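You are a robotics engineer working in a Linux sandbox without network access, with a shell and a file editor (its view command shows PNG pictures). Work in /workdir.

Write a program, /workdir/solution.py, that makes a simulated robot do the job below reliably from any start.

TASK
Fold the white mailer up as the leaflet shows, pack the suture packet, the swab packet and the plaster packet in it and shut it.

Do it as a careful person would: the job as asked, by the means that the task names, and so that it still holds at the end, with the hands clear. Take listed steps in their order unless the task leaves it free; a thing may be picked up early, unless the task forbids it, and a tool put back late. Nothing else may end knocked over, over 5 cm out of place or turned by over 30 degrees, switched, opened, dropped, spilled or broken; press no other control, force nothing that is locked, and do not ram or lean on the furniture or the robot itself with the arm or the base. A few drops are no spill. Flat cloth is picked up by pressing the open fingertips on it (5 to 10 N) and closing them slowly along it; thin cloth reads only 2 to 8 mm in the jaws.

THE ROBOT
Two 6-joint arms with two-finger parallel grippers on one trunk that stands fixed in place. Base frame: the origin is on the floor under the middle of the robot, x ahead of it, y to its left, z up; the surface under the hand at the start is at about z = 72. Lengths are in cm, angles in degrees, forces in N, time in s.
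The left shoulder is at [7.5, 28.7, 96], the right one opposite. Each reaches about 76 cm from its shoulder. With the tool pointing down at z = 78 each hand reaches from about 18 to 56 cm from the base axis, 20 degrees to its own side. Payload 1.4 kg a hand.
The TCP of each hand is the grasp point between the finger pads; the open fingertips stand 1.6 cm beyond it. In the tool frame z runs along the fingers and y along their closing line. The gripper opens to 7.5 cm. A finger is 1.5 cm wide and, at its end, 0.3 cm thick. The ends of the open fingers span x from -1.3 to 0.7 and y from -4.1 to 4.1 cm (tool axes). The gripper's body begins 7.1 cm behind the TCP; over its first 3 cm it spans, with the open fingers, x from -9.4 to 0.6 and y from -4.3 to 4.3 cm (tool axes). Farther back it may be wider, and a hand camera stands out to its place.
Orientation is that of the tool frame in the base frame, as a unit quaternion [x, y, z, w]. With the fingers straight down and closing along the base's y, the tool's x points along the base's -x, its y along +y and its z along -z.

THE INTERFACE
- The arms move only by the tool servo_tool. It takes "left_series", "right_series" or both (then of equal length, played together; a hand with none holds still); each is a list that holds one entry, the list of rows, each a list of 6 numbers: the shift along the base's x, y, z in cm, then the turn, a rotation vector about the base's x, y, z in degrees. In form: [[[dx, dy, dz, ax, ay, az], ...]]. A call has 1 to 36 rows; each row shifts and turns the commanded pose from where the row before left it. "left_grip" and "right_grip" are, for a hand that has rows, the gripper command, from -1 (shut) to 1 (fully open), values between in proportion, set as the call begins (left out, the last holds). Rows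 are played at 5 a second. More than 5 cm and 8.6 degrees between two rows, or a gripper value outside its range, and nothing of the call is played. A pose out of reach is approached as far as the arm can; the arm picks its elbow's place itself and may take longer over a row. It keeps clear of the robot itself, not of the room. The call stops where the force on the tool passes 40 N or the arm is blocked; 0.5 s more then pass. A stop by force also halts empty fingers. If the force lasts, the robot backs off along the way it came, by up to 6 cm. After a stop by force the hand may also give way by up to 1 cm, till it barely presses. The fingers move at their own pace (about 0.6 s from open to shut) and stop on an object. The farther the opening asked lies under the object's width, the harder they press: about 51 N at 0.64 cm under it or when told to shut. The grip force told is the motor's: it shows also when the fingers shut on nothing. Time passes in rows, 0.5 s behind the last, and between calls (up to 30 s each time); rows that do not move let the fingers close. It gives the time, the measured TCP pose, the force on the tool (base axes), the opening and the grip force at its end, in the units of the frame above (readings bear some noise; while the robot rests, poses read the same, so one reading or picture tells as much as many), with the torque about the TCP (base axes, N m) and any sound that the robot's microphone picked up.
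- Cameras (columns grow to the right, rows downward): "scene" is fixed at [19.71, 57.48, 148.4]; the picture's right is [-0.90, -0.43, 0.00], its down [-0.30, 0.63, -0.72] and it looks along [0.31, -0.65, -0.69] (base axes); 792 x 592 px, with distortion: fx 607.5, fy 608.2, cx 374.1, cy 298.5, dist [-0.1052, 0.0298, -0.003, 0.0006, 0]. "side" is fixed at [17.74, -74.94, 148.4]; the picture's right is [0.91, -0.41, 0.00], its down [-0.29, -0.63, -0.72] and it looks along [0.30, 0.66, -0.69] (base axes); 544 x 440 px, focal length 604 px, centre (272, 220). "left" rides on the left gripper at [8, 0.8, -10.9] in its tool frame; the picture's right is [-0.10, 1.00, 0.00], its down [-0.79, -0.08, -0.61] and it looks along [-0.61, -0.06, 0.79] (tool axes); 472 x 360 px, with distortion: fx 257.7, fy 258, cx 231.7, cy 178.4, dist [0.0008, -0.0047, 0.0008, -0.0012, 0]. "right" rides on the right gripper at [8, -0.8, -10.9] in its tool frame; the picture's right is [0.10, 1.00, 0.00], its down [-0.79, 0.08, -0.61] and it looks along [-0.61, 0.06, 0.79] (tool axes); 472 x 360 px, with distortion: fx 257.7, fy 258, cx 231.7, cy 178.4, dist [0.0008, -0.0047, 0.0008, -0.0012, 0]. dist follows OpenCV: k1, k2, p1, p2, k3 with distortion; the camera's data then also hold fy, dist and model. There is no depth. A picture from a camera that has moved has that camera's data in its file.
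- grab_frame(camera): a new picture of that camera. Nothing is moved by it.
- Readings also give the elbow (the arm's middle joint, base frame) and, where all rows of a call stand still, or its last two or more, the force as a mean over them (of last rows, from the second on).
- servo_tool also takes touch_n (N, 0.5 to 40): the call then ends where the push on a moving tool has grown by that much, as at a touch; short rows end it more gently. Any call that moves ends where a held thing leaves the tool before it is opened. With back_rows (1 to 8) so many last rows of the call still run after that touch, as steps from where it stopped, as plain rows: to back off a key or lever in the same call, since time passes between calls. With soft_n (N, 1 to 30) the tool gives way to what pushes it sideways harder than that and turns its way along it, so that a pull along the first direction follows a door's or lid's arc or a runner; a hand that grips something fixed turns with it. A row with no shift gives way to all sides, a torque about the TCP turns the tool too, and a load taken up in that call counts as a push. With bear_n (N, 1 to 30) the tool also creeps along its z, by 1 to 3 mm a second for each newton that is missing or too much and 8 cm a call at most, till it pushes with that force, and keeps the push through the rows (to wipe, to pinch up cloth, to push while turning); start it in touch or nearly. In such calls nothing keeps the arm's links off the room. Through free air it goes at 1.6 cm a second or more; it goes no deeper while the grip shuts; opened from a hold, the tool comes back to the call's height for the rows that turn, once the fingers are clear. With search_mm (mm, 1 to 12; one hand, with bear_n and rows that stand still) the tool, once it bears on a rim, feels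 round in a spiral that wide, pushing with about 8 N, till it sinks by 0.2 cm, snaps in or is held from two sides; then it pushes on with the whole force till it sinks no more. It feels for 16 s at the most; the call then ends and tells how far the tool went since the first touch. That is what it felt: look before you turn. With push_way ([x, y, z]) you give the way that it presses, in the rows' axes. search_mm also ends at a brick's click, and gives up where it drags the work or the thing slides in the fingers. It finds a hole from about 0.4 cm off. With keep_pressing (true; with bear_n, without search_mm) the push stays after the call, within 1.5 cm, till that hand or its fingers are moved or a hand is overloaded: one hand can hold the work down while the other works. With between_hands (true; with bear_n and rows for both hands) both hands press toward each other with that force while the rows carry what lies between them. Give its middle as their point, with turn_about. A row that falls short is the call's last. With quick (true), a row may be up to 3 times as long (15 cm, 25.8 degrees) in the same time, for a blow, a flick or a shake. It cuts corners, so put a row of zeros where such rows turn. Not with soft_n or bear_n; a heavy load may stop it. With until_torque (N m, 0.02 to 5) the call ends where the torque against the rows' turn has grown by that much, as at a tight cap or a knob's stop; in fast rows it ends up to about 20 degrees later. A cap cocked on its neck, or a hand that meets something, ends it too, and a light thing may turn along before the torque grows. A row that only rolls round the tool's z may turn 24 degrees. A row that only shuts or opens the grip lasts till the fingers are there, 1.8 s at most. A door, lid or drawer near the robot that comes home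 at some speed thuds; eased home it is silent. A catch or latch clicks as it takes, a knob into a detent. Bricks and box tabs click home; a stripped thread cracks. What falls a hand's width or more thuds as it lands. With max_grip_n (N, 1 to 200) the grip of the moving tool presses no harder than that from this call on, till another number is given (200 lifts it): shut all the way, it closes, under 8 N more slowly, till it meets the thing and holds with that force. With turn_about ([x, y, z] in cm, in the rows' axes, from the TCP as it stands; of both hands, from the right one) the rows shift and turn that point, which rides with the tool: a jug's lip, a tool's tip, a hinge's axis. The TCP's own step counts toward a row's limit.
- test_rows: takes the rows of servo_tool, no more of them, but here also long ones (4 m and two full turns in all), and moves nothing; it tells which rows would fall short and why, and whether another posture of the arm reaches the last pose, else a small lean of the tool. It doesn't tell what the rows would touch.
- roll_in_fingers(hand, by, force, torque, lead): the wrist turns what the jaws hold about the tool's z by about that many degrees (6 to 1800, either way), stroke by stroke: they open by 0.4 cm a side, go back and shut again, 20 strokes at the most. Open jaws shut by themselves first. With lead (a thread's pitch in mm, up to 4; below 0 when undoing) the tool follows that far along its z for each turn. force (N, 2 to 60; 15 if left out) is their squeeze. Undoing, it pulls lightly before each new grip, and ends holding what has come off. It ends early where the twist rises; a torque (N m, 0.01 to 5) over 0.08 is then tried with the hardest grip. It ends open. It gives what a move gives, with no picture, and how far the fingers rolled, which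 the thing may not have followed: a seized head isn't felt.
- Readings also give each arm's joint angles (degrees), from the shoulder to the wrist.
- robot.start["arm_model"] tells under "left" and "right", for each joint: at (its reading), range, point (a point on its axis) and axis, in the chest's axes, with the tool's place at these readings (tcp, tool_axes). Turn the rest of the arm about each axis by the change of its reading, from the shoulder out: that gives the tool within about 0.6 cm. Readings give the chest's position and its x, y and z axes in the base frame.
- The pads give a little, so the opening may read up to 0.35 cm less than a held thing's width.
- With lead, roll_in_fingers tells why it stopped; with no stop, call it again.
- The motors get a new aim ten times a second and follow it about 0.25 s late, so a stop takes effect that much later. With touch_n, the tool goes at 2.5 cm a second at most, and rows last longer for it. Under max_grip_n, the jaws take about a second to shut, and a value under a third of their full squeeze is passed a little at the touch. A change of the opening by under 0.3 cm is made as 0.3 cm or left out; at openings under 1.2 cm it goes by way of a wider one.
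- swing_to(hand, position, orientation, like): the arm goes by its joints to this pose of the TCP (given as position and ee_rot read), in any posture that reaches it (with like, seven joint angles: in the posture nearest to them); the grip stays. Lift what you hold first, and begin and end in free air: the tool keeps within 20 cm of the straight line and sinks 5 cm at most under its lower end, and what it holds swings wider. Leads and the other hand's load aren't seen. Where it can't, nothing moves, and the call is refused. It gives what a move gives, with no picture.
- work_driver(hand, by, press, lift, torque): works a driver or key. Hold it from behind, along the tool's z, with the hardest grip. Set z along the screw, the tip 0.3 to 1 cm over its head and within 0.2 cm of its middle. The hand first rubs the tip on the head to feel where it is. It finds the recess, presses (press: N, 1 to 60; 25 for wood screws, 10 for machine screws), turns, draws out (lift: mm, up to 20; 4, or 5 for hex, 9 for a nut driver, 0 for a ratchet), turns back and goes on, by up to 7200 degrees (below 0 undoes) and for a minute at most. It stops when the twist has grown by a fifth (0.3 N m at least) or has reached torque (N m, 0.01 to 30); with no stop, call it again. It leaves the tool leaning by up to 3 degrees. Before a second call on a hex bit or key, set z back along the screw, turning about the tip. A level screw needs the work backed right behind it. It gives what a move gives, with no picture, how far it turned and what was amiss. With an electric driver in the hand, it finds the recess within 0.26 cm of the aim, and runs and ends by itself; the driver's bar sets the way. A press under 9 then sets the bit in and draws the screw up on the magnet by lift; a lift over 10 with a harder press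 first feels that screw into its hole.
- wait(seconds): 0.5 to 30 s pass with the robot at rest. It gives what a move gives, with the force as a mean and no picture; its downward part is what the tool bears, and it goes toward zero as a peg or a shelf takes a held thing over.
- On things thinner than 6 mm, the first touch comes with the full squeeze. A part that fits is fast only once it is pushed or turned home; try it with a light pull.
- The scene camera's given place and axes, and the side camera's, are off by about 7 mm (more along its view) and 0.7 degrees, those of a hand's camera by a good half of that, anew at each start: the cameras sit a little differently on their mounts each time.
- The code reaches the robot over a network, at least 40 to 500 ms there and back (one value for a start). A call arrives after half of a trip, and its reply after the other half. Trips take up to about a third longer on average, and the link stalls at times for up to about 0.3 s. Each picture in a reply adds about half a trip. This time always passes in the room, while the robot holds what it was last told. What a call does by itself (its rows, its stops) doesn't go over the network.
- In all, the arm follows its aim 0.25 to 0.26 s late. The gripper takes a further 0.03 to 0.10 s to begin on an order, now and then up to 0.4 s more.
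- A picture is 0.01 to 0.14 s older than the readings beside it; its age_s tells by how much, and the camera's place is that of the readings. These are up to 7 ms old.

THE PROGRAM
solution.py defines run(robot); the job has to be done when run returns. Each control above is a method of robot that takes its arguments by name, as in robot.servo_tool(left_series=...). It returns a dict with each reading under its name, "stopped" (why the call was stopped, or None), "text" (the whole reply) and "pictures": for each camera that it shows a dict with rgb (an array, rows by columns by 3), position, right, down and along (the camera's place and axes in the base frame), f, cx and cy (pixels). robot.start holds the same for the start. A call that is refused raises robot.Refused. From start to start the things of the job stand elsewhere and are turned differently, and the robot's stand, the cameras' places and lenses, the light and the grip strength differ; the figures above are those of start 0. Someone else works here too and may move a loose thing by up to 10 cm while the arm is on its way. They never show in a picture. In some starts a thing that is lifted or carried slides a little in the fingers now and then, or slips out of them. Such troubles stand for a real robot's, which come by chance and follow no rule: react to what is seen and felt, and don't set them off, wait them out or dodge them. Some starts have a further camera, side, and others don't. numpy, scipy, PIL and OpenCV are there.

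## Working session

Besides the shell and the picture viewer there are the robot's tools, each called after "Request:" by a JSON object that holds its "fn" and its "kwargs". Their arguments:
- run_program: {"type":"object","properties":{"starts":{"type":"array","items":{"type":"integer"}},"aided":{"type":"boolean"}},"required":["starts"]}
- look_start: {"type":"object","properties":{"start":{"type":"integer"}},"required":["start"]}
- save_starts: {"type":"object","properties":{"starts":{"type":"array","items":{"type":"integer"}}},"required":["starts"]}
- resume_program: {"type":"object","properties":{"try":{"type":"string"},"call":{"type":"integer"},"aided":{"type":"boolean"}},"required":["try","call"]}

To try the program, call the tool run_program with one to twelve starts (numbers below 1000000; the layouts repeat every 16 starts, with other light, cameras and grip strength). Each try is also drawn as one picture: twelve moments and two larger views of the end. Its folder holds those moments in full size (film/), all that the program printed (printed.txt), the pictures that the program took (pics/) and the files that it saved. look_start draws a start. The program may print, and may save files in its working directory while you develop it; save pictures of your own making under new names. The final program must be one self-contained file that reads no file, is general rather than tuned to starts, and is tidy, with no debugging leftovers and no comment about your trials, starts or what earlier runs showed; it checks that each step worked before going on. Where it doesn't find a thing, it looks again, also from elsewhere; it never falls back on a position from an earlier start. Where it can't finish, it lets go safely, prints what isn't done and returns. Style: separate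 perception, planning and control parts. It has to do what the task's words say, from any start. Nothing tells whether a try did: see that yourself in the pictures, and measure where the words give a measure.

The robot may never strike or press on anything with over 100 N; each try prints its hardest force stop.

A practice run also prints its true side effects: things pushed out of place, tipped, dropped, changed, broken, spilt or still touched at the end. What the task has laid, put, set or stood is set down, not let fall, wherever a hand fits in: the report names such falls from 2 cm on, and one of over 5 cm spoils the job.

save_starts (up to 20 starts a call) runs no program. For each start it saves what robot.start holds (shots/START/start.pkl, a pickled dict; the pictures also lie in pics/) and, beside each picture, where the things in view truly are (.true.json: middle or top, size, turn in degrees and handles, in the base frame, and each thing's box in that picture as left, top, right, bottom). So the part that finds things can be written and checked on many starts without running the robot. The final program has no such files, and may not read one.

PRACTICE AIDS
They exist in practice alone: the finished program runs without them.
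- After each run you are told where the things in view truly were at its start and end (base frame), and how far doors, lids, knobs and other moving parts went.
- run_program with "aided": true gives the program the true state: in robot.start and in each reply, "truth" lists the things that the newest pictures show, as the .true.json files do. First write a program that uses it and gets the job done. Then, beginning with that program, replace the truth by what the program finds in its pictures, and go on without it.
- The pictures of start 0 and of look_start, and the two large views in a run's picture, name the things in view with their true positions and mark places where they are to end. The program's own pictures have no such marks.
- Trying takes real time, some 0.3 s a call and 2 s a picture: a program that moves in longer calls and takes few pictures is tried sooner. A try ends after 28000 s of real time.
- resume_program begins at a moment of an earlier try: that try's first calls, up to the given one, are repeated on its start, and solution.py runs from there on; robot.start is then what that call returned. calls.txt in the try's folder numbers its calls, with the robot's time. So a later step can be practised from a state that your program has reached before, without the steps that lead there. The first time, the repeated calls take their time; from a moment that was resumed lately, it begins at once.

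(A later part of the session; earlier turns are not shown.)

```bash
cd /workdir && cat src/00_head* src/10_model* src/20_arm*
```

```text
"""Folds the white mailer up, packs the three packets in it and shuts it.

Lengths are in cm, angles in degrees, forces in N. The mailer's own frame has its origin on the
table under the middle of its floor, u toward the lid, v to the left of that and z up.
"""
import re
from dataclasses import dataclass, field, replace

import cv2
import numpy as np
from scipy.ndimage import map_coordinates
from scipy.spatial.transform import Rotation

TABLE_Z = 72.0
LEFT, RIGHT = 1, -1
SIDE_NAME = {LEFT: "left", RIGHT: "right"}


class Trouble(Exception):
    """A step did not go as planned."""


# ======================================================================================
# Geometry
# ======================================================================================

def unit(vector):
    vector = np.asarray(vector, float)
    return vector / np.linalg.norm(vector, axis=-1, keepdims=True)


def cross_matrix(a):
    return np.array([[0, -a[2], a[1]], [a[2], 0, -a[0]], [-a[1], a[0], 0]])


def rotation(rotvec):
    """Matrix of a rotation vector in degrees."""
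    return cv2.Rodrigues(np.radians(np.asarray(rotvec, float)))[0]


def rotvec_of(matrix):
    return np.degrees(Rotation.from_matrix(matrix).as_rotvec())


def about_z(angle):
    return rotation([0, 0, angle])


def cosd(angle):
    return np.cos(np.radians(angle))


def sind(angle):
    return np.sin(np.radians(angle))


def wrapped(angle, period=360):
    return (angle + period / 2) % period - period / 2


def steps(first, last, most):
    """Evenly spaced values from first to last, no more than `most` apart."""
    return np.linspace(first, last, int(np.ceil(abs(last - first) / most)) + 1)


# ======================================================================================
# The mailer: panels joined by creases
# ======================================================================================

CARD = 0.3
HALF_DEPTH, HALF_WIDTH, HEIGHT = 5.4, 9.32, 6.32
LID_DEPTH = 10.48


@dataclass
class Panel:
    parent: str
    crease: tuple       # a point (u, v) of the crease that joins it to its parent, on the flat blank
    axis: tuple         # direction (u, v) about which it folds up
    outline: list       # convex outline on the flat blank


def rectangle(u0, u1, v0, v1):
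    return [(u0, v0), (u1, v0), (u1, v1), (u0, v1)]


def part(side, name):
    return f"{SIDE_NAME[side]} {name}"


def make_panels():
    tuck = [(22.2, 7.9), (25.9, 7.85), (26.9, 7.55), (27.6, 6.85), (27.9, 5.85)]
    ear = [(5.85, 9.0), (5.85, 13.7), (6.2, 14.1), (9.95, 14.1), (11.35, 11.7), (11.4, 9.0)]
    wing = [(11.9, 8.25), (12.6, 10.3), (14.2, 12.3), (16.4, 13.75), (19.6, 13.75), (21.45, 8.25)]
    panels = {
        "floor": Panel("", (0, 0), (0, 0), rectangle(-5.4, 5.4, -9.32, 9.32)),
        "front wall": Panel("floor", (-5.4, 0), (0, 1), rectangle(-11.7, -5.4, -9.1, 9.1)),
        "back wall": Panel("floor", (5.4, 0), (0, -1), rectangle(5.4, 11.72, -9.1, 9.1)),
        "lid": Panel("back wall", (11.72, 0), (0, -1), rectangle(11.72, 22.2, -8.35, 8.35)),
        "tuck flap": Panel("lid", (22.2, 0), (0, -1), [(u, -v) for u, v in tuck] + tuck[::-1]),
    }
    for side in (LEFT, RIGHT):
        for name, parent, crease, outline in (
                ("front ear", "front wall", 9.0, [(-u, v) for u, v in ear]),
                ("back ear", "back wall", 9.0, ear),
                ("outer wall", "floor", 9.32, rectangle(-5.52, 5.52, 9.32, 15.64)),
                ("wall top", part(side, "outer wall"), 15.64, rectangle(-5.15, 5.15, 15.64, 16.3)),
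                ("inner wall", part(side, "wall top"), 16.3,
                 [(-5.15, 16.3), (5.15, 16.3), (4.85, 22.5), (-4.85, 22.5)]),
                ("lid wing", "lid", 8.25, wing)):
            panels[part(side, name)] = Panel(parent, (0, side * crease), (side, 0),
                                             [(u, side * v) for u, v in outline])
    for panel in panels.values():
        outline = np.array(panel.outline, float)
        turns_left = cv2.contourArea(np.float32(outline), oriented=True) > 0
        panel.outline = outline if turns_left else outline[::-1]
    return panels


PANELS = make_panels()
CREASES = [name for name in PANELS if name != "floor"]


@dataclass
class Mailer:
    """Where the mailer lies and how far each crease is folded."""
    x: float
    y: float
    yaw: float
    folds: dict = field(default_factory=lambda: dict.fromkeys(CREASES, 0.0))

    @property
    def origin(self):
        return np.array([self.x, self.y, TABLE_Z])

    def with_folds(self, folds):
        return replace(self, folds={**self.folds, **folds})

    def panel_frames(self):
        """For each panel, the turn and shift that take it from the flat blank to where it is."""
        frames = {"floor": (about_z(self.yaw), self.origin)}
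        for name in CREASES:
            panel = PANELS[name]
            turn = rotation(np.array([*panel.axis, 0]) * self.folds[name])
            pivot = np.array([*panel.crease, CARD / 2])
            parent_turn, parent_shift = frames[panel.parent]
            frames[name] = parent_turn @ turn, parent_turn @ (pivot - turn @ pivot) + parent_shift
        return frames


# ======================================================================================
# The arms: kinematics, and how the true pose differs from the one that is read
# ======================================================================================

JOINTS = [0, 1, 3, 4, 5, 6]                                     # of the seven that are listed
STIFFNESS = np.array([75, 80, 72, 13, 11, 9.0])                 # N m per rad
FRICTION_LAG = np.array([0.35, 1.16, 0.85, 0.77, 0.68, 0.7])    # reading behind the command
BACKLASH = np.array([0.17, 0.08, 0.03, 0.04, 0.11, 0.09])       # link behind the reading
SAG = np.array([0, 0.02, 0, 0.3, 1.3, 0.4])                     # reading off the command, deg per N m
FLEX = np.array([0, 0.04, -0.03, 0.5, 1.15, 0])                 # link off the reading, deg per N m
# Spread of what calibration finds: joint zeros, camera mount (shift, turn), arm foot (shift, turn).
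CALIBRATION_SPREAD = np.repeat([0.8, 2.5, 0.3, 0.35, 1.0, 0.8], 3)


class Arm:
    def __init__(self, start, side):
        model = start["arm_model"][SIDE_NAME[side]]
        chest, axes = np.array(start["chest position"]), np.array(start["chest axes"])
        self.home = np.array(model["at"])[JOINTS]
        self.limits = np.array(model["range"])[JOINTS].T
        self.points = np.array(model["point"])[JOINTS] @ axes + chest
        self.axes = unit(np.array(model["axis"])[JOINTS] @ axes)
        self.tcp = np.array(model["tcp"]) @ axes + chest
        self.tool = Rotation.from_matrix((np.array(model["tool_axes"]) @ axes).T).as_matrix()
        self.errors = np.zeros(len(CALIBRATION_SPREAD))

    def chain(self, q):
        """TCP, tool axes, and a point and the direction of each joint's axis."""
        turn, shift, points, axes = np.eye(3), np.zeros(3), [], []
        for point, axis, angle in zip(self.points, self.axes, q - self.home):
            points.append(turn @ point + shift)
            axes.append(turn @ axis)
            turn = turn @ rotation(axis * angle)
            shift = points[-1] - turn @ point
        return turn @ self.tcp + shift, turn @ self.tool, np.array(points), np.array(axes)

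    def pose(self, q):
        return self.chain(q)[:2]

    def solve(self, point, turn, q, at, limits):
        """Joint angles near q that bring the hand's point `at` to a pose; None if it is out of reach.

        Where a joint is at the end of its range, the hand may lean a little off the wanted turn.
        """
        low, high = limits + [[2], [-2]]
        for lever in (15, 1.5):
            for _ in range(25):
                tcp, tool, points, axes = self.chain(q)
                reached, twist = tcp + tool @ at, rotvec_of(turn @ tool.T)
                error = np.r_[point - reached, lever * np.radians(twist)]
                if np.linalg.norm(error) < 0.01:
                    return q
                jacobian = np.vstack([np.cross(axes, reached - points).T, lever * axes.T])
                for _ in range(2):
                    step = np.degrees(jacobian.T @ np.linalg.solve(jacobian @ jacobian.T + 0.3 * np.eye(6), error))
                    jacobian[:, (q <= low) & (step < 0) | (q >= high) & (step > 0)] = 0
                q = np.clip(q + step * min(1, 25 / (np.abs(step).max() + 1e-9)), low, high)
                if np.abs(step).max() < 0.003:
                    break
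        return q if np.linalg.norm(point - reached) < 0.2 and np.linalg.norm(twist) < 12 else None

    def torques(self, q, point, force):
        """What each joint bears when a force acts on the hand at a point."""
        _, _, points, axes = self.chain(q)
        return np.cross(axes, point - points) @ force / 100

    def weight_torques(self, q):
        tcp, tool, points, axes = self.chain(q)
        masses = ((1, 1.0, (points[1] + points[2]) / 2), (2, 1.1, (points[2] + points[3]) / 2),
                  (3, 0.5, 0.8 * points[3] + 0.2 * tcp), (5, 0.8, tcp + tool @ [-3, 0, -12]))
        return sum(np.cross(axes, middle - points)[:, 2] * (np.arange(6) <= link) * -0.0981 * mass
                   for link, mass, middle in masses)

    def joint_errors(self, q, moving):
        return self.errors[:6] + FLEX * self.weight_torques(q) - BACKLASH * moving

    def true_pose(self, q, moving):
        """Where the TCP truly is at these readings; `moving` tells each joint's last direction."""
        tcp, tool = self.pose(q + self.joint_errors(q, moving))
        foot, tilt = self.points[0], rotation(self.errors[15:])
        return foot + self.errors[12:15] + tilt @ (tcp - foot), tilt @ tool

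    def readings_for(self, point, turn, q, at):
        """Readings near q at which the hand's point `at` truly has this pose, backlash aside."""
        foot, tilt = self.points[0], rotation(self.errors[15:])
        errors = self.joint_errors(q, 0)
        found = self.solve(foot + tilt.T @ (point - foot - self.errors[12:15]), tilt.T @ turn, q + errors, at,
                           self.limits + errors)
        return None if found is None else found - errors

    def true_camera(self, view):
        """Place and axes (rows) of the hand's camera when it took this view."""
        tcp, tool = view.read_pose
        true_tcp, true_tool = self.true_pose(view.joints, view.moving)
        offset = tool.T @ (view.read_position - tcp) + self.errors[6:9]
        return true_tcp + true_tool @ offset, view.read_axes @ tool @ (true_tool @ rotation(self.errors[9:12])).T

    def calibrate(self, sightings):
        """Fits the arm's errors to (view, found camera place, found axes, covariance) of several views."""
        for _ in range(4):
            normal, right = np.diag(CALIBRATION_SPREAD ** -2), -self.errors / CALIBRATION_SPREAD ** 2
            misfits = []
            for view, position, axes, covariance in sightings:
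                expected, expected_axes = self.true_camera(view)
                misfit = np.r_[position - expected, rotvec_of(axes.T @ expected_axes)]
                _, tool, points, joint_axes = self.chain(view.joints)
                by_joints = np.vstack([np.radians(np.cross(joint_axes, expected - points).T), joint_axes.T])
                by_foot = np.eye(6)
                by_foot[:3, 3:] = -np.radians(cross_matrix(expected - points[0]))
                jacobian = np.hstack([by_joints, np.kron(np.eye(2), tool), by_foot])
                weight = np.linalg.inv(covariance + 0.1 ** 2 * by_joints @ by_joints.T + 0.03 ** 2 * np.eye(6))
                misfits.append(np.sqrt(misfit @ weight @ misfit / 6))
                if self.errors.any():
                    weight = weight / (1 + (misfits[-1] / 3) ** 2)
                normal += jacobian.T @ weight @ jacobian
                right += jacobian.T @ weight @ misfit
            self.errors = self.errors + np.linalg.solve(normal, right)
        return np.array(misfits)
```

```bash
cd /workdir && cat src/40_plan* src/50_ctl*
```

```text
# ======================================================================================
# Planning: waypoints in the mailer's frame
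# ======================================================================================

OPEN = 7.5
DOWN = np.array([0, 0, -1.0])
TIP = np.array([-0.3, 0, 1.6])      # the end of the shut fingers in the tool frame
SLOW, STEADY, FAST = 0.4, 1.0, 3.0  # cm a row


@dataclass
class Waypoint:
    side: int
    point: np.ndarray
    turn: np.ndarray
    push: np.ndarray    # the force that the hand is to exert there
    at: np.ndarray      # the point of the hand that is meant, in the tool frame
    pace: float


def raised(goal, height):
    return replace(goal, point=goal.point + [0, 0, height])


def posture(camera, pitch=0.0, roll=0.0):
    """Tool axes of a hand that points down, with its camera toward the azimuth `camera`.

    It leans toward its camera by `pitch`, and toward the azimuth camera + 90 by `roll`.
    """
    return about_z(camera) @ rotation([-roll, 0, 0]) @ rotation([0, pitch, 0]) @ np.diag([1.0, -1, -1])


def lowest(turn):
    """The point of the shut fingers' end that meets a level surface first."""
    return TIP + [np.clip(-3 * turn[2, 0], -0.5, 0.5), 0, 0]


def fingertip(turn, which, opening):
    """The same for one open finger's pad: +1 is the one toward which a positive roll leans."""
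    return lowest(turn) + [0, -which * opening / 2, 0]


class Place:
    """Makes waypoints for one hand in the mailer's frame, mirrored so that v runs to the hand's side."""

    def __init__(self, mailer, side):
        self.mailer, self.side, self.origin = mailer, side, mailer.origin
        self.mirror = np.diag([1.0, side, 1.0])
        self.axes = about_z(mailer.yaw) @ self.mirror

    def __call__(self, point, turn, pace=STEADY, push=(0, 0, 0), at=TIP):
        return Waypoint(self.side, self.origin + self.axes @ point, self.axes @ turn @ self.mirror,
                        self.axes @ push, self.mirror @ at, pace)

    def local(self, point):
        return self.axes.T @ (point - self.origin)

    def behind(self, name, spot, gap, folds):
        """The point `gap` off a panel's outer face, at a spot of the flat blank, if it were folded so."""
        turn, shift = self.mailer.with_folds(folds).panel_frames()[name]
        return self.local(turn @ self.mirror @ [*spot, -gap] + shift)

    def sweep(self, name, keys, pace=STEADY):
        """Waypoints behind a panel as it folds, through keys (fold, u, v, gap, posture)."""
        way = []
        for (*first, first_turn), (*last, last_turn) in zip(keys, keys[1:]):
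            for share in steps(0, 1, 8 / max(abs(last[0] - first[0]), 8))[bool(way):]:
                fold, u, v, gap = first + share * (np.array(last) - first)
                turn = rotation(share * rotvec_of(last_turn @ first_turn.T)) @ first_turn
                point = self.behind(name, (u, v), gap, {name: fold})
                way.append(self(np.maximum(point, [-np.inf, -np.inf, 1.2]), turn, pace))
        return way


def parked(side):
    return Place(Mailer(0, 0, 0), side)((30, 33, 24), posture(170), FAST)


def standby(at):
    """Clear of the mailer however it is folded, with the hand's camera on it."""
    return at((-3, 21, 18), posture(100, 20), FAST)


def there_and_back(way):
    return way, [replace(goal, pace=max(goal.pace, 1.2)) for goal in way[-2::-1]]


# The ways of shut fingers that get behind a flap and push it so far over that it springs back to square.

def front_wall_way(at):
    upright, turn = posture(90, 25), posture(90, 25, 20)
    u = -HALF_DEPTH - HEIGHT * cosd(at.mailer.folds["front wall"]) - 1.7
    over = at.sweep("front wall", [(90, -10.3, 0, 0.3, turn), (120, -10.3, 0, 0.3, turn), (152, -10.6, 0, 0.1, upright)])
    return there_and_back([at((u, 14, 13), upright), at((u, 0, 10), upright, FAST), at((u, 0, 2.5), upright),
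                           at((min(u + 3, -7.5), 0, 3), turn), *over, replace(over[-1], push=12 * DOWN)])


def back_wall_way(at):
    now, low, high = at.mailer.folds["back wall"], posture(180, 25, -50), posture(180, 10, -45)
    up = at.sweep("back wall", [(now, 23.3, 16, 2.5, low), (now, 23.3, 6.3, 2.5, low), (now + 10, 23.3, 6.3, 1.2, low),
                                (max(now + 15, 90), 23.3, 6.3, 0.6, high)])
    over = at.sweep("back wall", [(95, 23.3, 6.3, 0.6, high), (122, 21, 6.3, 0.4, posture(140, 0, -30)),
                                  (128, 15, 4, 0.4, posture(100, 15, -15)), (132, 10.8, 2, 0.3, posture(90, 20, -10)),
                                  (152, 10.8, 2, 0.1, posture(90, 20))])
    away = at.sweep("back wall", [(75, 23.3, 6.3, 1, high), (75, 23.3, 17, 1, high)], 1.5)
    return [at((10, 21, 16), low), *up, *over, replace(over[-1], push=12 * DOWN)], [*over[::-1], *away]


def front_ear_way(at):
    name, first = part(at.side, "front ear"), posture(90, 40, 20)
    now = at.mailer.folds[name]
    way = at.sweep(name, [(now, -7.4, 13.2, 2, first), (now + 10, -7.4, 13.2, 0.4, first),
                          (max(now + 15, 90), -7.4, 12.9, 0.5, posture(90, 45, 5)),
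                          (156, -7.4, 12.8, 0.2, posture(90, 35, -5))], 0.8)
    return there_and_back([raised(way[0], 9), *way])


def back_ear_way(at):
    name, first = part(at.side, "back ear"), posture(180, 10, -55)
    now = at.mailer.folds[name]
    way = at.sweep(name, [(now, 7.6, 17, 2, first), (now, 7.6, 13, 2, first), (now + 10, 7.6, 13, 0.6, first),
                          (max(now + 15, 90), 7.6, 13, 0.5, posture(180, 28, -50)), (125, 7.6, 13, 0.6, posture(180, 42, -40)),
                          (154, 7.6, 13, 0.6, posture(180, 44, -25))], 0.8)
    return there_and_back([at((2, 21, 12), first), *way])


def wing_way(at):
    name, first = part(at.side, "lid wing"), posture(180, 10, -55)
    now = at.mailer.folds[name]
    way = at.sweep(name, [(now, 16.6, 17, 2, first), (now, 16.6, 12.6, 2, first), (now + 10, 16.6, 12.6, 0.6, first),
                          (max(now + 15, 90), 16.6, 12.6, 0.5, posture(180, 28, -55)),
                          (145, 16.6, 12.6, 0.6, posture(180, 42, -50))], 0.8)
    return there_and_back([at((2, 21, 14), first), *way])


def tuck_way(at):
    now, first = at.mailer.folds["tuck flap"], posture(180, 10, -45)
    way = at.sweep("tuck flap", [(now, 26.6, 12, 2, first), (now, 26.6, 4.5, 2, first), (now + 10, 26.6, 4.5, 0.5, first),
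                                 (max(now + 15, 90), 26.6, 4.5, 0.4, posture(180, 20, -45)),
                                 (150, 26.6, 4.5, 0.4, posture(180, 40, -40))])
    return there_and_back([at((4, 18, 23), first), *way])


def nudge_way(at, name):
    """Brings the front or back wall upright again after its ears were folded, which lowers the ears."""
    u, turn = (-10.3, posture(90, 25, 20)) if name == "front wall" else (23.3, posture(180, 10, -45))
    way = at.sweep(name, [(72, u, 15, 1, turn), (72, u, 5, 1, turn), (98, u, 5, 0, turn)])
    return there_and_back([raised(way[0], 5), *way])
# ======================================================================================
# Control
# ======================================================================================

class Hand:
    """Turns waypoints into poses to command, feeding friction, sag and the wanted push forward."""

    def __init__(self, start, side):
        self.side, self.name = side, SIDE_NAME[side]
        self.arm = Arm(start, side)
        self.read(start)
        self.forget_plan()

    def read(self, reply):
        self.joints = np.array(reply[f"{self.name}_joint angles"])[JOINTS]
        self.read_pose = (np.array(reply[f"{self.name}_position"]),
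                          Rotation.from_quat(reply[f"{self.name}_ee_rot"]).as_matrix())
        self.opening = reply[f"{self.name}_opening"]
        self.squeeze = reply[f"{self.name}_grasp_force"]
        self.force = np.array(reply[f"{self.name}_wrist_force"])

    def forget_plan(self):
        """Starts afresh from the readings."""
        self.planned, self.moving, self.push, self.load = self.joints, np.zeros(6), np.zeros(3), np.zeros(6)
        self.command = self.read_pose

    def pose(self):
        return self.arm.true_pose(self.joints - FLEX * self.load, self.moving)

    def point(self, at=TIP):
        tcp, turn = self.pose()
        return tcp + turn @ at

    def command_for(self, q, at=TIP, push=np.zeros(3)):
        self.moving = np.clip(self.moving + 4 * (q - self.planned) / FRICTION_LAG, -1, 1)
        self.planned, self.push = q, push
        tcp, tool = self.arm.pose(q)
        self.load = self.arm.torques(q, tcp + tool @ at, push)
        aim = (q + (FRICTION_LAG + BACKLASH) * self.moving - SAG * self.arm.weight_torques(q)
               + (np.degrees(1 / STIFFNESS) + FLEX) * self.load)
        return self.arm.pose(np.clip(aim, self.arm.limits[0] + 0.5, self.arm.limits[1] - 0.5))

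    def joints_for(self, point, turn, at):
        q = self.arm.readings_for(point, turn, self.planned, at)
        if q is None:
            self.forget_plan()
            raise Trouble(f"the {self.name} hand can't reach {np.round(point)}")
        return q

    def commands_through(self, waypoints):
        commands = []
        for goal in waypoints:
            tcp, turn = self.arm.true_pose(self.planned, 0)
            point, push = tcp + turn @ goal.at, self.push
            twist = rotvec_of(goal.turn @ turn.T)
            count = int(max(np.linalg.norm(goal.point - point) / goal.pace,
                            np.linalg.norm(twist) / min(7.5, 4 * goal.pace),
                            np.linalg.norm(goal.push - push) / 6)) + 1
            for share in np.arange(1, count + 1) / count:
                q = self.joints_for(point + share * (goal.point - point), rotation(twist * share) @ turn, goal.at)
                commands.append(self.command_for(q, goal.at, push + share * (goal.push - push)))
        return commands

    def commands_by_joints(self, goal):
        """The way to a waypoint along a straight line in the joints' angles."""
        first, last = self.planned, self.joints_for(goal.point, goal.turn, goal.at)
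        count = int((np.abs(last - first) / [4, 4, 5, 6, 6, 8]).max()) + 1
        return [self.command_for(first + share * (last - first)) for share in np.arange(1, count + 1) / count]

    def step_to(self, command):
        step = np.r_[command[0] - self.command[0], rotvec_of(command[1] @ self.command[1].T)]
        self.command = command
        return step

    def trim(self, gain=0.6):
        """In free air: makes up for the distance between the planned pose and the one read."""
        wanted, wanted_turn = self.arm.pose(self.planned + BACKLASH * self.moving)
        position, turn = self.arm.pose(self.joints)
        self.command = (self.command[0] + gain * (position - wanted),
                        rotation(gain * rotvec_of(turn @ wanted_turn.T)) @ self.command[1])


class Crew:
    """The two hands and the cameras."""

    def __init__(self, robot):
        self.robot = robot
        self.hands = {side: Hand(robot.start, side) for side in (LEFT, RIGHT)}
        self.sounds = []

    def take(self, reply):
        """Notes a reply. Tells the row in which a call ended because something slipped from the fingers."""
        for hand in self.hands.values():
            hand.read(reply)
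        self.sounds += [value for key, value in reply.items() if "sound" in key and value]
        stopped = reply["stopped"] or ""
        slipped = re.search(r"row (\d+).*left the tool", stopped)
        if not slipped and (stopped or any("out of reach" in key for key in reply)):
            for hand in self.hands.values():
                hand.forget_plan()
            raise Trouble(stopped or "a hand fell short of its pose")
        return int(slipped[1]) if slipped else None

    def play(self, commands, openings=None, rest=1, **options):
        """Plays commands ({side: poses}) together, with the grippers set to `openings` ({side: cm})."""
        openings = openings or {}
        hands = [self.hands[side] for side in {*commands, *openings}]
        own = [commands.get(hand.side) or [hand.command] for hand in hands]
        queue = [[poses[min(index, len(poses) - 1)] for poses in own] for index in range(max(map(len, own)) + rest)]
        for side, opening in openings.items():
            options[f"{SIDE_NAME[side]}_grip"] = float(np.clip(2 * opening / OPEN - 1, -1, 1))
        while queue:
            rows, taken = [], []
            while queue and len(rows) < 30:
                step = np.array([hand.step_to(pose) for hand, pose in zip(hands, queue[0])])
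                parts = int((np.linalg.norm(step.reshape(-1, 2, 3), axis=2) / [4.9, 8.5]).max()) + 1
                rows += [step / parts] * parts
                taken += [None] * (parts - 1) + [queue.pop(0)]
            series = {f"{hand.name}_series": [np.array(rows)[:, index].tolist()] for index, hand in enumerate(hands)}
            slipped_in = self.take(self.robot.servo_tool(**series, **options))
            if slipped_in:
                queue[:0] = filter(None, taken[slipped_in - 1:])
                for hand in hands:
                    hand.command = hand.read_pose

    def follow(self, *waypoints, openings=None, **options):
        """Leads each hand through its own waypoints, both at once."""
        sides = {goal.side for goal in waypoints}
        self.play({side: self.hands[side].commands_through([goal for goal in waypoints if goal.side == side])
                   for side in sides}, openings, **options)

    def approach(self, *waypoints, **options):
        """Follows waypoints through free air and trims what is left over at the last."""
        self.follow(*waypoints, **options)
        for side in {goal.side for goal in waypoints}:
            self.hands[side].trim()

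    def swing(self, *waypoints, openings=None):
        """Takes each hand through its waypoints by the joints, in free air."""
        commands = {}
        for goal in waypoints:
            commands.setdefault(goal.side, []).extend(self.hands[goal.side].commands_by_joints(goal))
        self.play(commands, openings, rest=2)
        for side in commands:
            self.hands[side].trim(0.4)

    def grip(self, side, opening, force=200, rest=4):
        self.play({}, {side: opening}, rest=rest, max_grip_n=force)
        return self.hands[side].opening

    def wait(self, seconds):
        self.take(self.robot.wait(seconds=seconds))

    def look(self, camera):
        """A view from a fixed camera (by name) or from a hand's (by side)."""
        name = SIDE_NAME.get(camera, camera)
        view = View(self.robot.grab_frame(camera=name)["pictures"][name])
        if camera in self.hands:
            hand = self.hands[camera]
            view.read_pose, view.joints, view.moving = hand.read_pose, hand.joints, hand.moving
            view.position, view.axes = hand.arm.true_camera(view)
        return view
```

```bash
cd /workdir && cat src/60_job* dev/e1.py dev/hooks.py build.py
```

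```text
# ======================================================================================
# The job
# ======================================================================================

class Job:
    def __init__(self, robot):
        self.crew = Crew(robot)
        self.mailer, self.pins = None, {}

    def place(self, side):
        return Place(self.mailer, side)

    def pinch_fold(self, side, crease, camera, way, length, now, tilt=48, pitch=(0, 0), most_inset=2.0, bite=19):
        """Straddles a flap, one finger on the card inside its crease and one behind its edge, and rolls it up."""
        crew, at, hand = self.crew, self.place(side), self.crew.hands[side]
        inward = way * about_z(camera)[:, 1]
        inset = np.clip(OPEN - 0.45 - length * cosd(now) - CARD * sind(now), 0, most_inset)
        root, flat = np.array([*crease, CARD]) + inset * inward, now < 5

        def pressing(share, opening, force=24, pace=STEADY, dip=0):
            turn = posture(camera, np.interp(share, (0, 1), pitch), way * (share * tilt - dip))
            return at(root, turn, pace, force * DOWN, fingertip(turn, way, opening))

        first = pressing(0, OPEN, 0, SLOW, dip=4 if flat else -1)
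        crew.swing(raised(first, 8), openings={side: OPEN})
        crew.approach(raised(first, 1.5))
        crew.follow(first, replace(first, push=24 * DOWN))
        root[:2] = at.local(hand.point(first.at))[:2]
        crew.follow(pressing(0, OPEN - 0.6, pace=0.1, dip=4 if flat else -1), openings={side: 0}, max_grip_n=bite if flat else 9, rest=3)
        if now < 20:
            crew.follow(pressing(0.5, hand.opening - 0.3), pressing(1, hand.opening - 0.8, 16))
        else:
            for share in (0.17, 0.33, 0.5, 0.67, 0.83, 1, 1, 1, 1, 1):
                narrower = max(hand.opening - 0.9, 0)
                crew.follow(pressing(share, max(hand.opening - 0.5, 0), 24 - 8 * share), openings={side: narrower}, max_grip_n=12)
        held = hand.squeeze > 3
        for share, force in ((0.9, 5), (0.7, 2), (0.4, 0)):
            wider = min(hand.opening + 2, OPEN)
            crew.follow(pressing(share, wider, force, 2), openings={side: wider}, max_grip_n=200)
            root += 0.3 * inward
        crew.follow(raised(pressing(0.2, OPEN, 0), 1.5), raised(pressing(0.1, OPEN, 0, 2), 9), openings={side: OPEN})
        return held

    def stand_by(self, *sides):
        self.crew.swing(*(standby(self.place(side)) for side in sides), openings=dict.fromkeys(sides, OPEN))

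    def pin(self, side, point, turn, force=20, opening=0):
        """Holds the mailer down with the fingertips."""
        crew, at = self.crew, self.place(side)
        goal = at(point, turn, SLOW, at=lowest(turn))
        crew.swing(raised(goal, 12), openings={side: opening})
        crew.approach(replace(raised(goal, 1.5), pace=STEADY))
        crew.follow(goal, replace(goal, push=force * DOWN))
        self.pins[side] = point, turn, goal.at, force

    def unpin(self, side):
        _, turn, corner, _ = self.pins.pop(side)
        at = self.place(side)
        goal = at(at.local(self.crew.hands[side].point(corner)), turn, SLOW, at=corner)
        self.crew.follow(goal, raised(goal, 1.5), replace(raised(goal, 12), pace=FAST))
        self.stand_by(side)

    def push_along(self, there, back):
        side = there[0].side
        self.crew.swing(there[0], openings={side: 0})
        self.crew.follow(*there, rest=4)
        self.crew.follow(*back)
        self.stand_by(side)

    def drag(self, side, goal):
        """Slides the mailer to a goal (x, y, yaw) with the hand that pins it."""
        point, turn, corner, force = self.pins[side]
        start = np.array([self.mailer.x, self.mailer.y, self.mailer.yaw])
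        way, poses = [], start + np.outer(steps(0, 1, 0.1), goal - start)
        for before, after in zip(poses, poses[1:]):
            first, at = (Place(Mailer(*pose), side) for pose in (before, after))
            step = point - at.local(first(point, turn).point)
            way.append(at(point, turn, 0.8, 8 * DOWN + 3 * step / (np.linalg.norm(step) + 0.05), corner))
        self.crew.follow(*way, at(point, turn, push=3 * DOWN, at=corner))
        self.mailer = replace(self.mailer, x=goal[0], y=goal[1], yaw=goal[2])

    def calibrate(self, side):
        crew, views = self.crew, []
        at = Place(Mailer(np.clip(self.mailer.x, 37, 44), np.clip(self.mailer.y, -9, 9), 0), side)
        for point, turn in (((0, 14, 10), posture(180, 10)), ((0, 12, 10), posture(180, 10, 35)),
                            ((-6, 8, 10), posture(90, 25, -30)), ((-4, 8, 10), posture(150, 25, -25)),
                            ((10, 13, 11), posture(180, 10, -50)), ((6, 10, 10), posture(90, 30, 35)),
                            ((0, 16, 10), posture(90, 35))):
            crew.swing(at(point, turn), openings={side: OPEN})
            views.append(crew.look(side))
        crew.swing(parked(side))
        return calibrate_arm(crew.hands[side].arm, views, self.mailer)

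    def side_wall(self, side, pitch=28, u=-1.5):
        crew, at, hand = self.crew, self.place(side), self.crew.hands[side]
        outer, top, inner = (part(side, name) for name in ("outer wall", "wall top", "inner wall"))
        now, bent = self.mailer.folds[outer], self.mailer.folds[top] + self.mailer.folds[inner]

        def pushing(rise, bend, lever, gap, lean, opening=0):
            turn = posture(180, pitch, -lean)
            point = at.behind(inner, (u, 16.3 + lever), gap, {outer: rise, top: bend / 3, inner: 2 * bend / 3})
            return at(np.maximum(point, [-np.inf, -np.inf, 0.9]), turn, at=fingertip(turn, 1, opening))

        def astride(v, z, force=0):
            return at((u, v, z), posture(180, pitch), 0.7, force * DOWN)

        first = pushing(now, bent, 8.5, 2.2, 55)
        crew.swing(raised(first, 6), openings={side: 0})
        crew.approach(raised(first, 1.5))
        crew.follow(first, pushing(now, bent, 5, 1.5, 55), pushing(now + 8, bent + 10, 4, 0.6, 55),
                    pushing(max(now + 15, 35), bent + 5, 2, 0.5, 52), pushing(max(now + 20, 65), bent, 1, 0.3, 42))
        crew.follow(pushing(68, bent, 1, 0.3, 36, 3.5), openings={side: 3.5})
        crew.follow(pushing(75, bent, 1, 0.3, 30, 7), openings={side: 7})
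        crew.follow(pushing(92, bent, 1, 0.1, 28, 7), pushing(92, bent + 15, 3, 0.1, 25, 7), pushing(92, 60, 4.3, 0.1, 22, 7),
                    pushing(92, 78, 4.5, 0.1, 18, 7), pushing(90, 95, 4.5, 0, 12, 7))
        crew.follow(pushing(88, 118, 4.5, 0, 6, 5.8), openings={side: 5.8})
        crew.follow(astride(7.5, 3.2), openings={side: 5}, max_grip_n=12)
        crew.follow(astride(8.1, 2.6), openings={side: 3.5})
        crew.follow(astride(8.6, 2.4), openings={side: 2.2})
        crew.follow(astride(9, 2.4), openings={side: 0}, max_grip_n=20, rest=3)
        crew.follow(astride(9, 2.0, 10), rest=3)
        crew.follow(astride(9, 2.4))
        crew.grip(side, 3.5)
        crew.follow(astride(9, 9), replace(astride(14, 13), pace=FAST))
        self.stand_by(side)

    def slide(self, side, goal):
        """Takes the standing front wall between the fingers and slides the mailer to a goal (x, y, yaw)."""
        crew, at = self.crew, self.place(side)
        point = at.behind("front wall", (-9.6, 3), -CARD / 2, {})
        turn = posture(90, 15, 90 - self.mailer.folds["front wall"])
        crew.swing(at(point + [0, 3, 9], turn), openings={side: 5})
        crew.approach(at(point + [0, 0, 4], turn, 2), at(point, turn))
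        crew.grip(side, 0, 25)
        start = np.array([self.mailer.x, self.mailer.y, self.mailer.yaw])
        crew.follow(*(Place(Mailer(*start + share * (goal - start)), side)(point, turn) for share in steps(0, 1, 0.2)))
        self.mailer = replace(self.mailer, x=goal[0], y=goal[1], yaw=goal[2])
        crew.grip(side, 5, rest=2)
        crew.follow(self.place(side)(point + [0, 0, 4], turn), self.place(side)(point + [0, 3, 9], turn, FAST))
def run(robot):
    spy,job=dev_job(robot); crew=job.crew; P=job.place
    def locate(*sides):
        if sides: job.stand_by(*sides)
        for side in sides: crew.look(side)
        job.mailer=spy.true_mailer(); return job.mailer.folds
    def push(side,way,*a): job.push_along(*way(P(side),*a)); locate(side)
    SP=(0,18,.3),posture(90,38),22,7.5; FP=(-1,3.6,.3),posture(90,30,8),15
    try:
        locate(); crew.swing(parked(1),parked(-1))
        for side in(1,-1): spy.say('cal',job.calibrate(side),crew.hands[side].arm.errors)
        job.pin(1,(0,0,.3),posture(180),10,7.5); job.drag(1,np.array([36,0,0.])); job.unpin(1); F=locate(1,-1)
        for side in(1,-1):
            for k in range(3):
                now=F[part(side,'inner wall')]+F[part(side,'wall top')]
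                if now>15: break
                job.pinch_fold(side,(0,16.3),180,1,6.2,now,48,(5,10),most_inset=.6,bite=12); F=locate(side)
        for k in range(5):
            now=F['front wall']
            if now>42: break
            job.pinch_fold(1,(-5.4,5.5),90,-1,6.3,now,48,(0,20)); F=locate(1)
        job.pin(-1,*SP); F=locate(); push(1,front_wall_way); F=locate()
        for k in range(4):
            now=F['back wall']
            if now>8: break
            job.pinch_fold(1,(5.4,10.8),90,1,6.0,now,42); F=locate(1)
        push(1,back_wall_way); job.unpin(-1); locate(1,-1)
        job.slide(1,np.array([41,0,0.])); locate(1,-1)
        for side in(1,-1):
            job.pin(-side,*SP); locate(); push(side,front_ear_way); push(side,back_ear_way)
            if side<0: push(side,nudge_way,'front wall'); push(side,nudge_way,'back wall')
            job.unpin(-side); locate(1,-1)
        for side in(1,-1):
            job.pin(-side,*FP); locate(); job.side_wall(side); job.unpin(-side); locate(1,-1)
    except Trouble as e: print('TROUBLE',e)

# ---------------------------------------------------------------- development hooks
import sys; sys.path.insert(0,'/workdir/dev')
from tape import Tape
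import inspect
np.set_printoptions(precision=1,suppress=True,linewidth=200)
def short(n): return n.replace('white mailer ','').replace('right ','R').replace('left ','L').replace(' wall','').replace('wall ','').replace('front ear','fe').replace('back ear','be').replace('lid wing','wing').replace(' flap','').replace('outer','out').replace('inner','in')
_rtj=Hand.command_for
def _spy_rtj(self,q,at=TIP,push=np.zeros(3)): self.at=at; return _rtj(self,q,at,push)
Hand.command_for=_spy_rtj
class Spy(Tape):
    def __init__(s,robot):
        super().__init__(robot); s.log=open('log.txt','w'); s.truth={}; s.shown={}; s.job=None; s.note(s.start)
    def note(s,r):
        for t in r.get('truth') or []: s.truth[t['name']]=t
    def true_mailer(s):
        m=s.truth['white mailer']; f=dict(s.job.mailer.folds) if s.job.mailer else dict.fromkeys(CREASES,0.)
        f.update({n:s.truth['white mailer '+n]['now'] for n in CREASES if 'white mailer '+n in s.truth})
        return Mailer(*m['centre'][:2],wrapped(m['yaw']+90),f)
    def say(s,*a): print(*a,file=s.log,flush=True)
    def __getattr__(s,name):
        inner=Tape.__getattr__(s,name)
        def call(**a):
            r=inner(**a); s.note(r); who=[f.function for f in inspect.stack(0)[1:7] if f.function not in('play','take','<listcomp>','run')][:2]; txt=''
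            if 'white mailer' in s.truth:
                m=s.true_mailer(); ch={n:v for n,v in m.folds.items() if abs(v-s.shown.get(n,0))>2}; s.shown.update(ch); tilt=s.truth['white mailer']['tilt']
                txt=f"box {m.x:.1f} {m.y:.1f} {m.yaw:.0f}{' T%d'%tilt if tilt>1 else ''} | "+' '.join(f'{short(n)}={v:.0f}' for n,v in ch.items())
                for side,h in s.job.crew.hands.items():
                    if h.name+'_series' in a:
                        h.read(r); tcp,turn=h.arm.true_pose(h.planned,0); P=Place(m,side)
                        at=getattr(h,'at',TIP); at=at if abs(at[1])<.01 else np.array([at[0],np.sign(at[1])*h.opening/2,at[2]])
                        txt+=f" | {h.name[0]} {P.local(h.point(at))} F{np.round(P.axes.T@-h.force).astype(int)} op{h.opening:.1f}"+(f" g{h.squeeze:.0f}" if h.squeeze>1 and h.opening>.05 else '')
            s.say(f"{s.n} t{r.get('t',0):.0f} {'<'.join(who)}",txt,*[f'{k}:{v}' for k,v in r.items() if v and ('sound' in k or k=='stopped' or 'reach' in k)]); return r
        return call
def dev_job(robot):
    spy=Spy(robot); job=spy.job=Job(spy); return spy,job
"""python3 build.py [experiment.py]: solution.py from src/ (with the dev hooks and an experiment if given)."""
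import glob,sys
s=''.join(open(f).read().rstrip('\n')+'\n\n\n' for f in sorted(glob.glob('/workdir/src/[0-9]*.py'))).rstrip('\n')+'\n'
if len(sys.argv)>1: s+=open('/workdir/dev/hooks.py').read()+'\n'+open(sys.argv[1]).read()
open('/workdir/solution.py','w').write(s)
```

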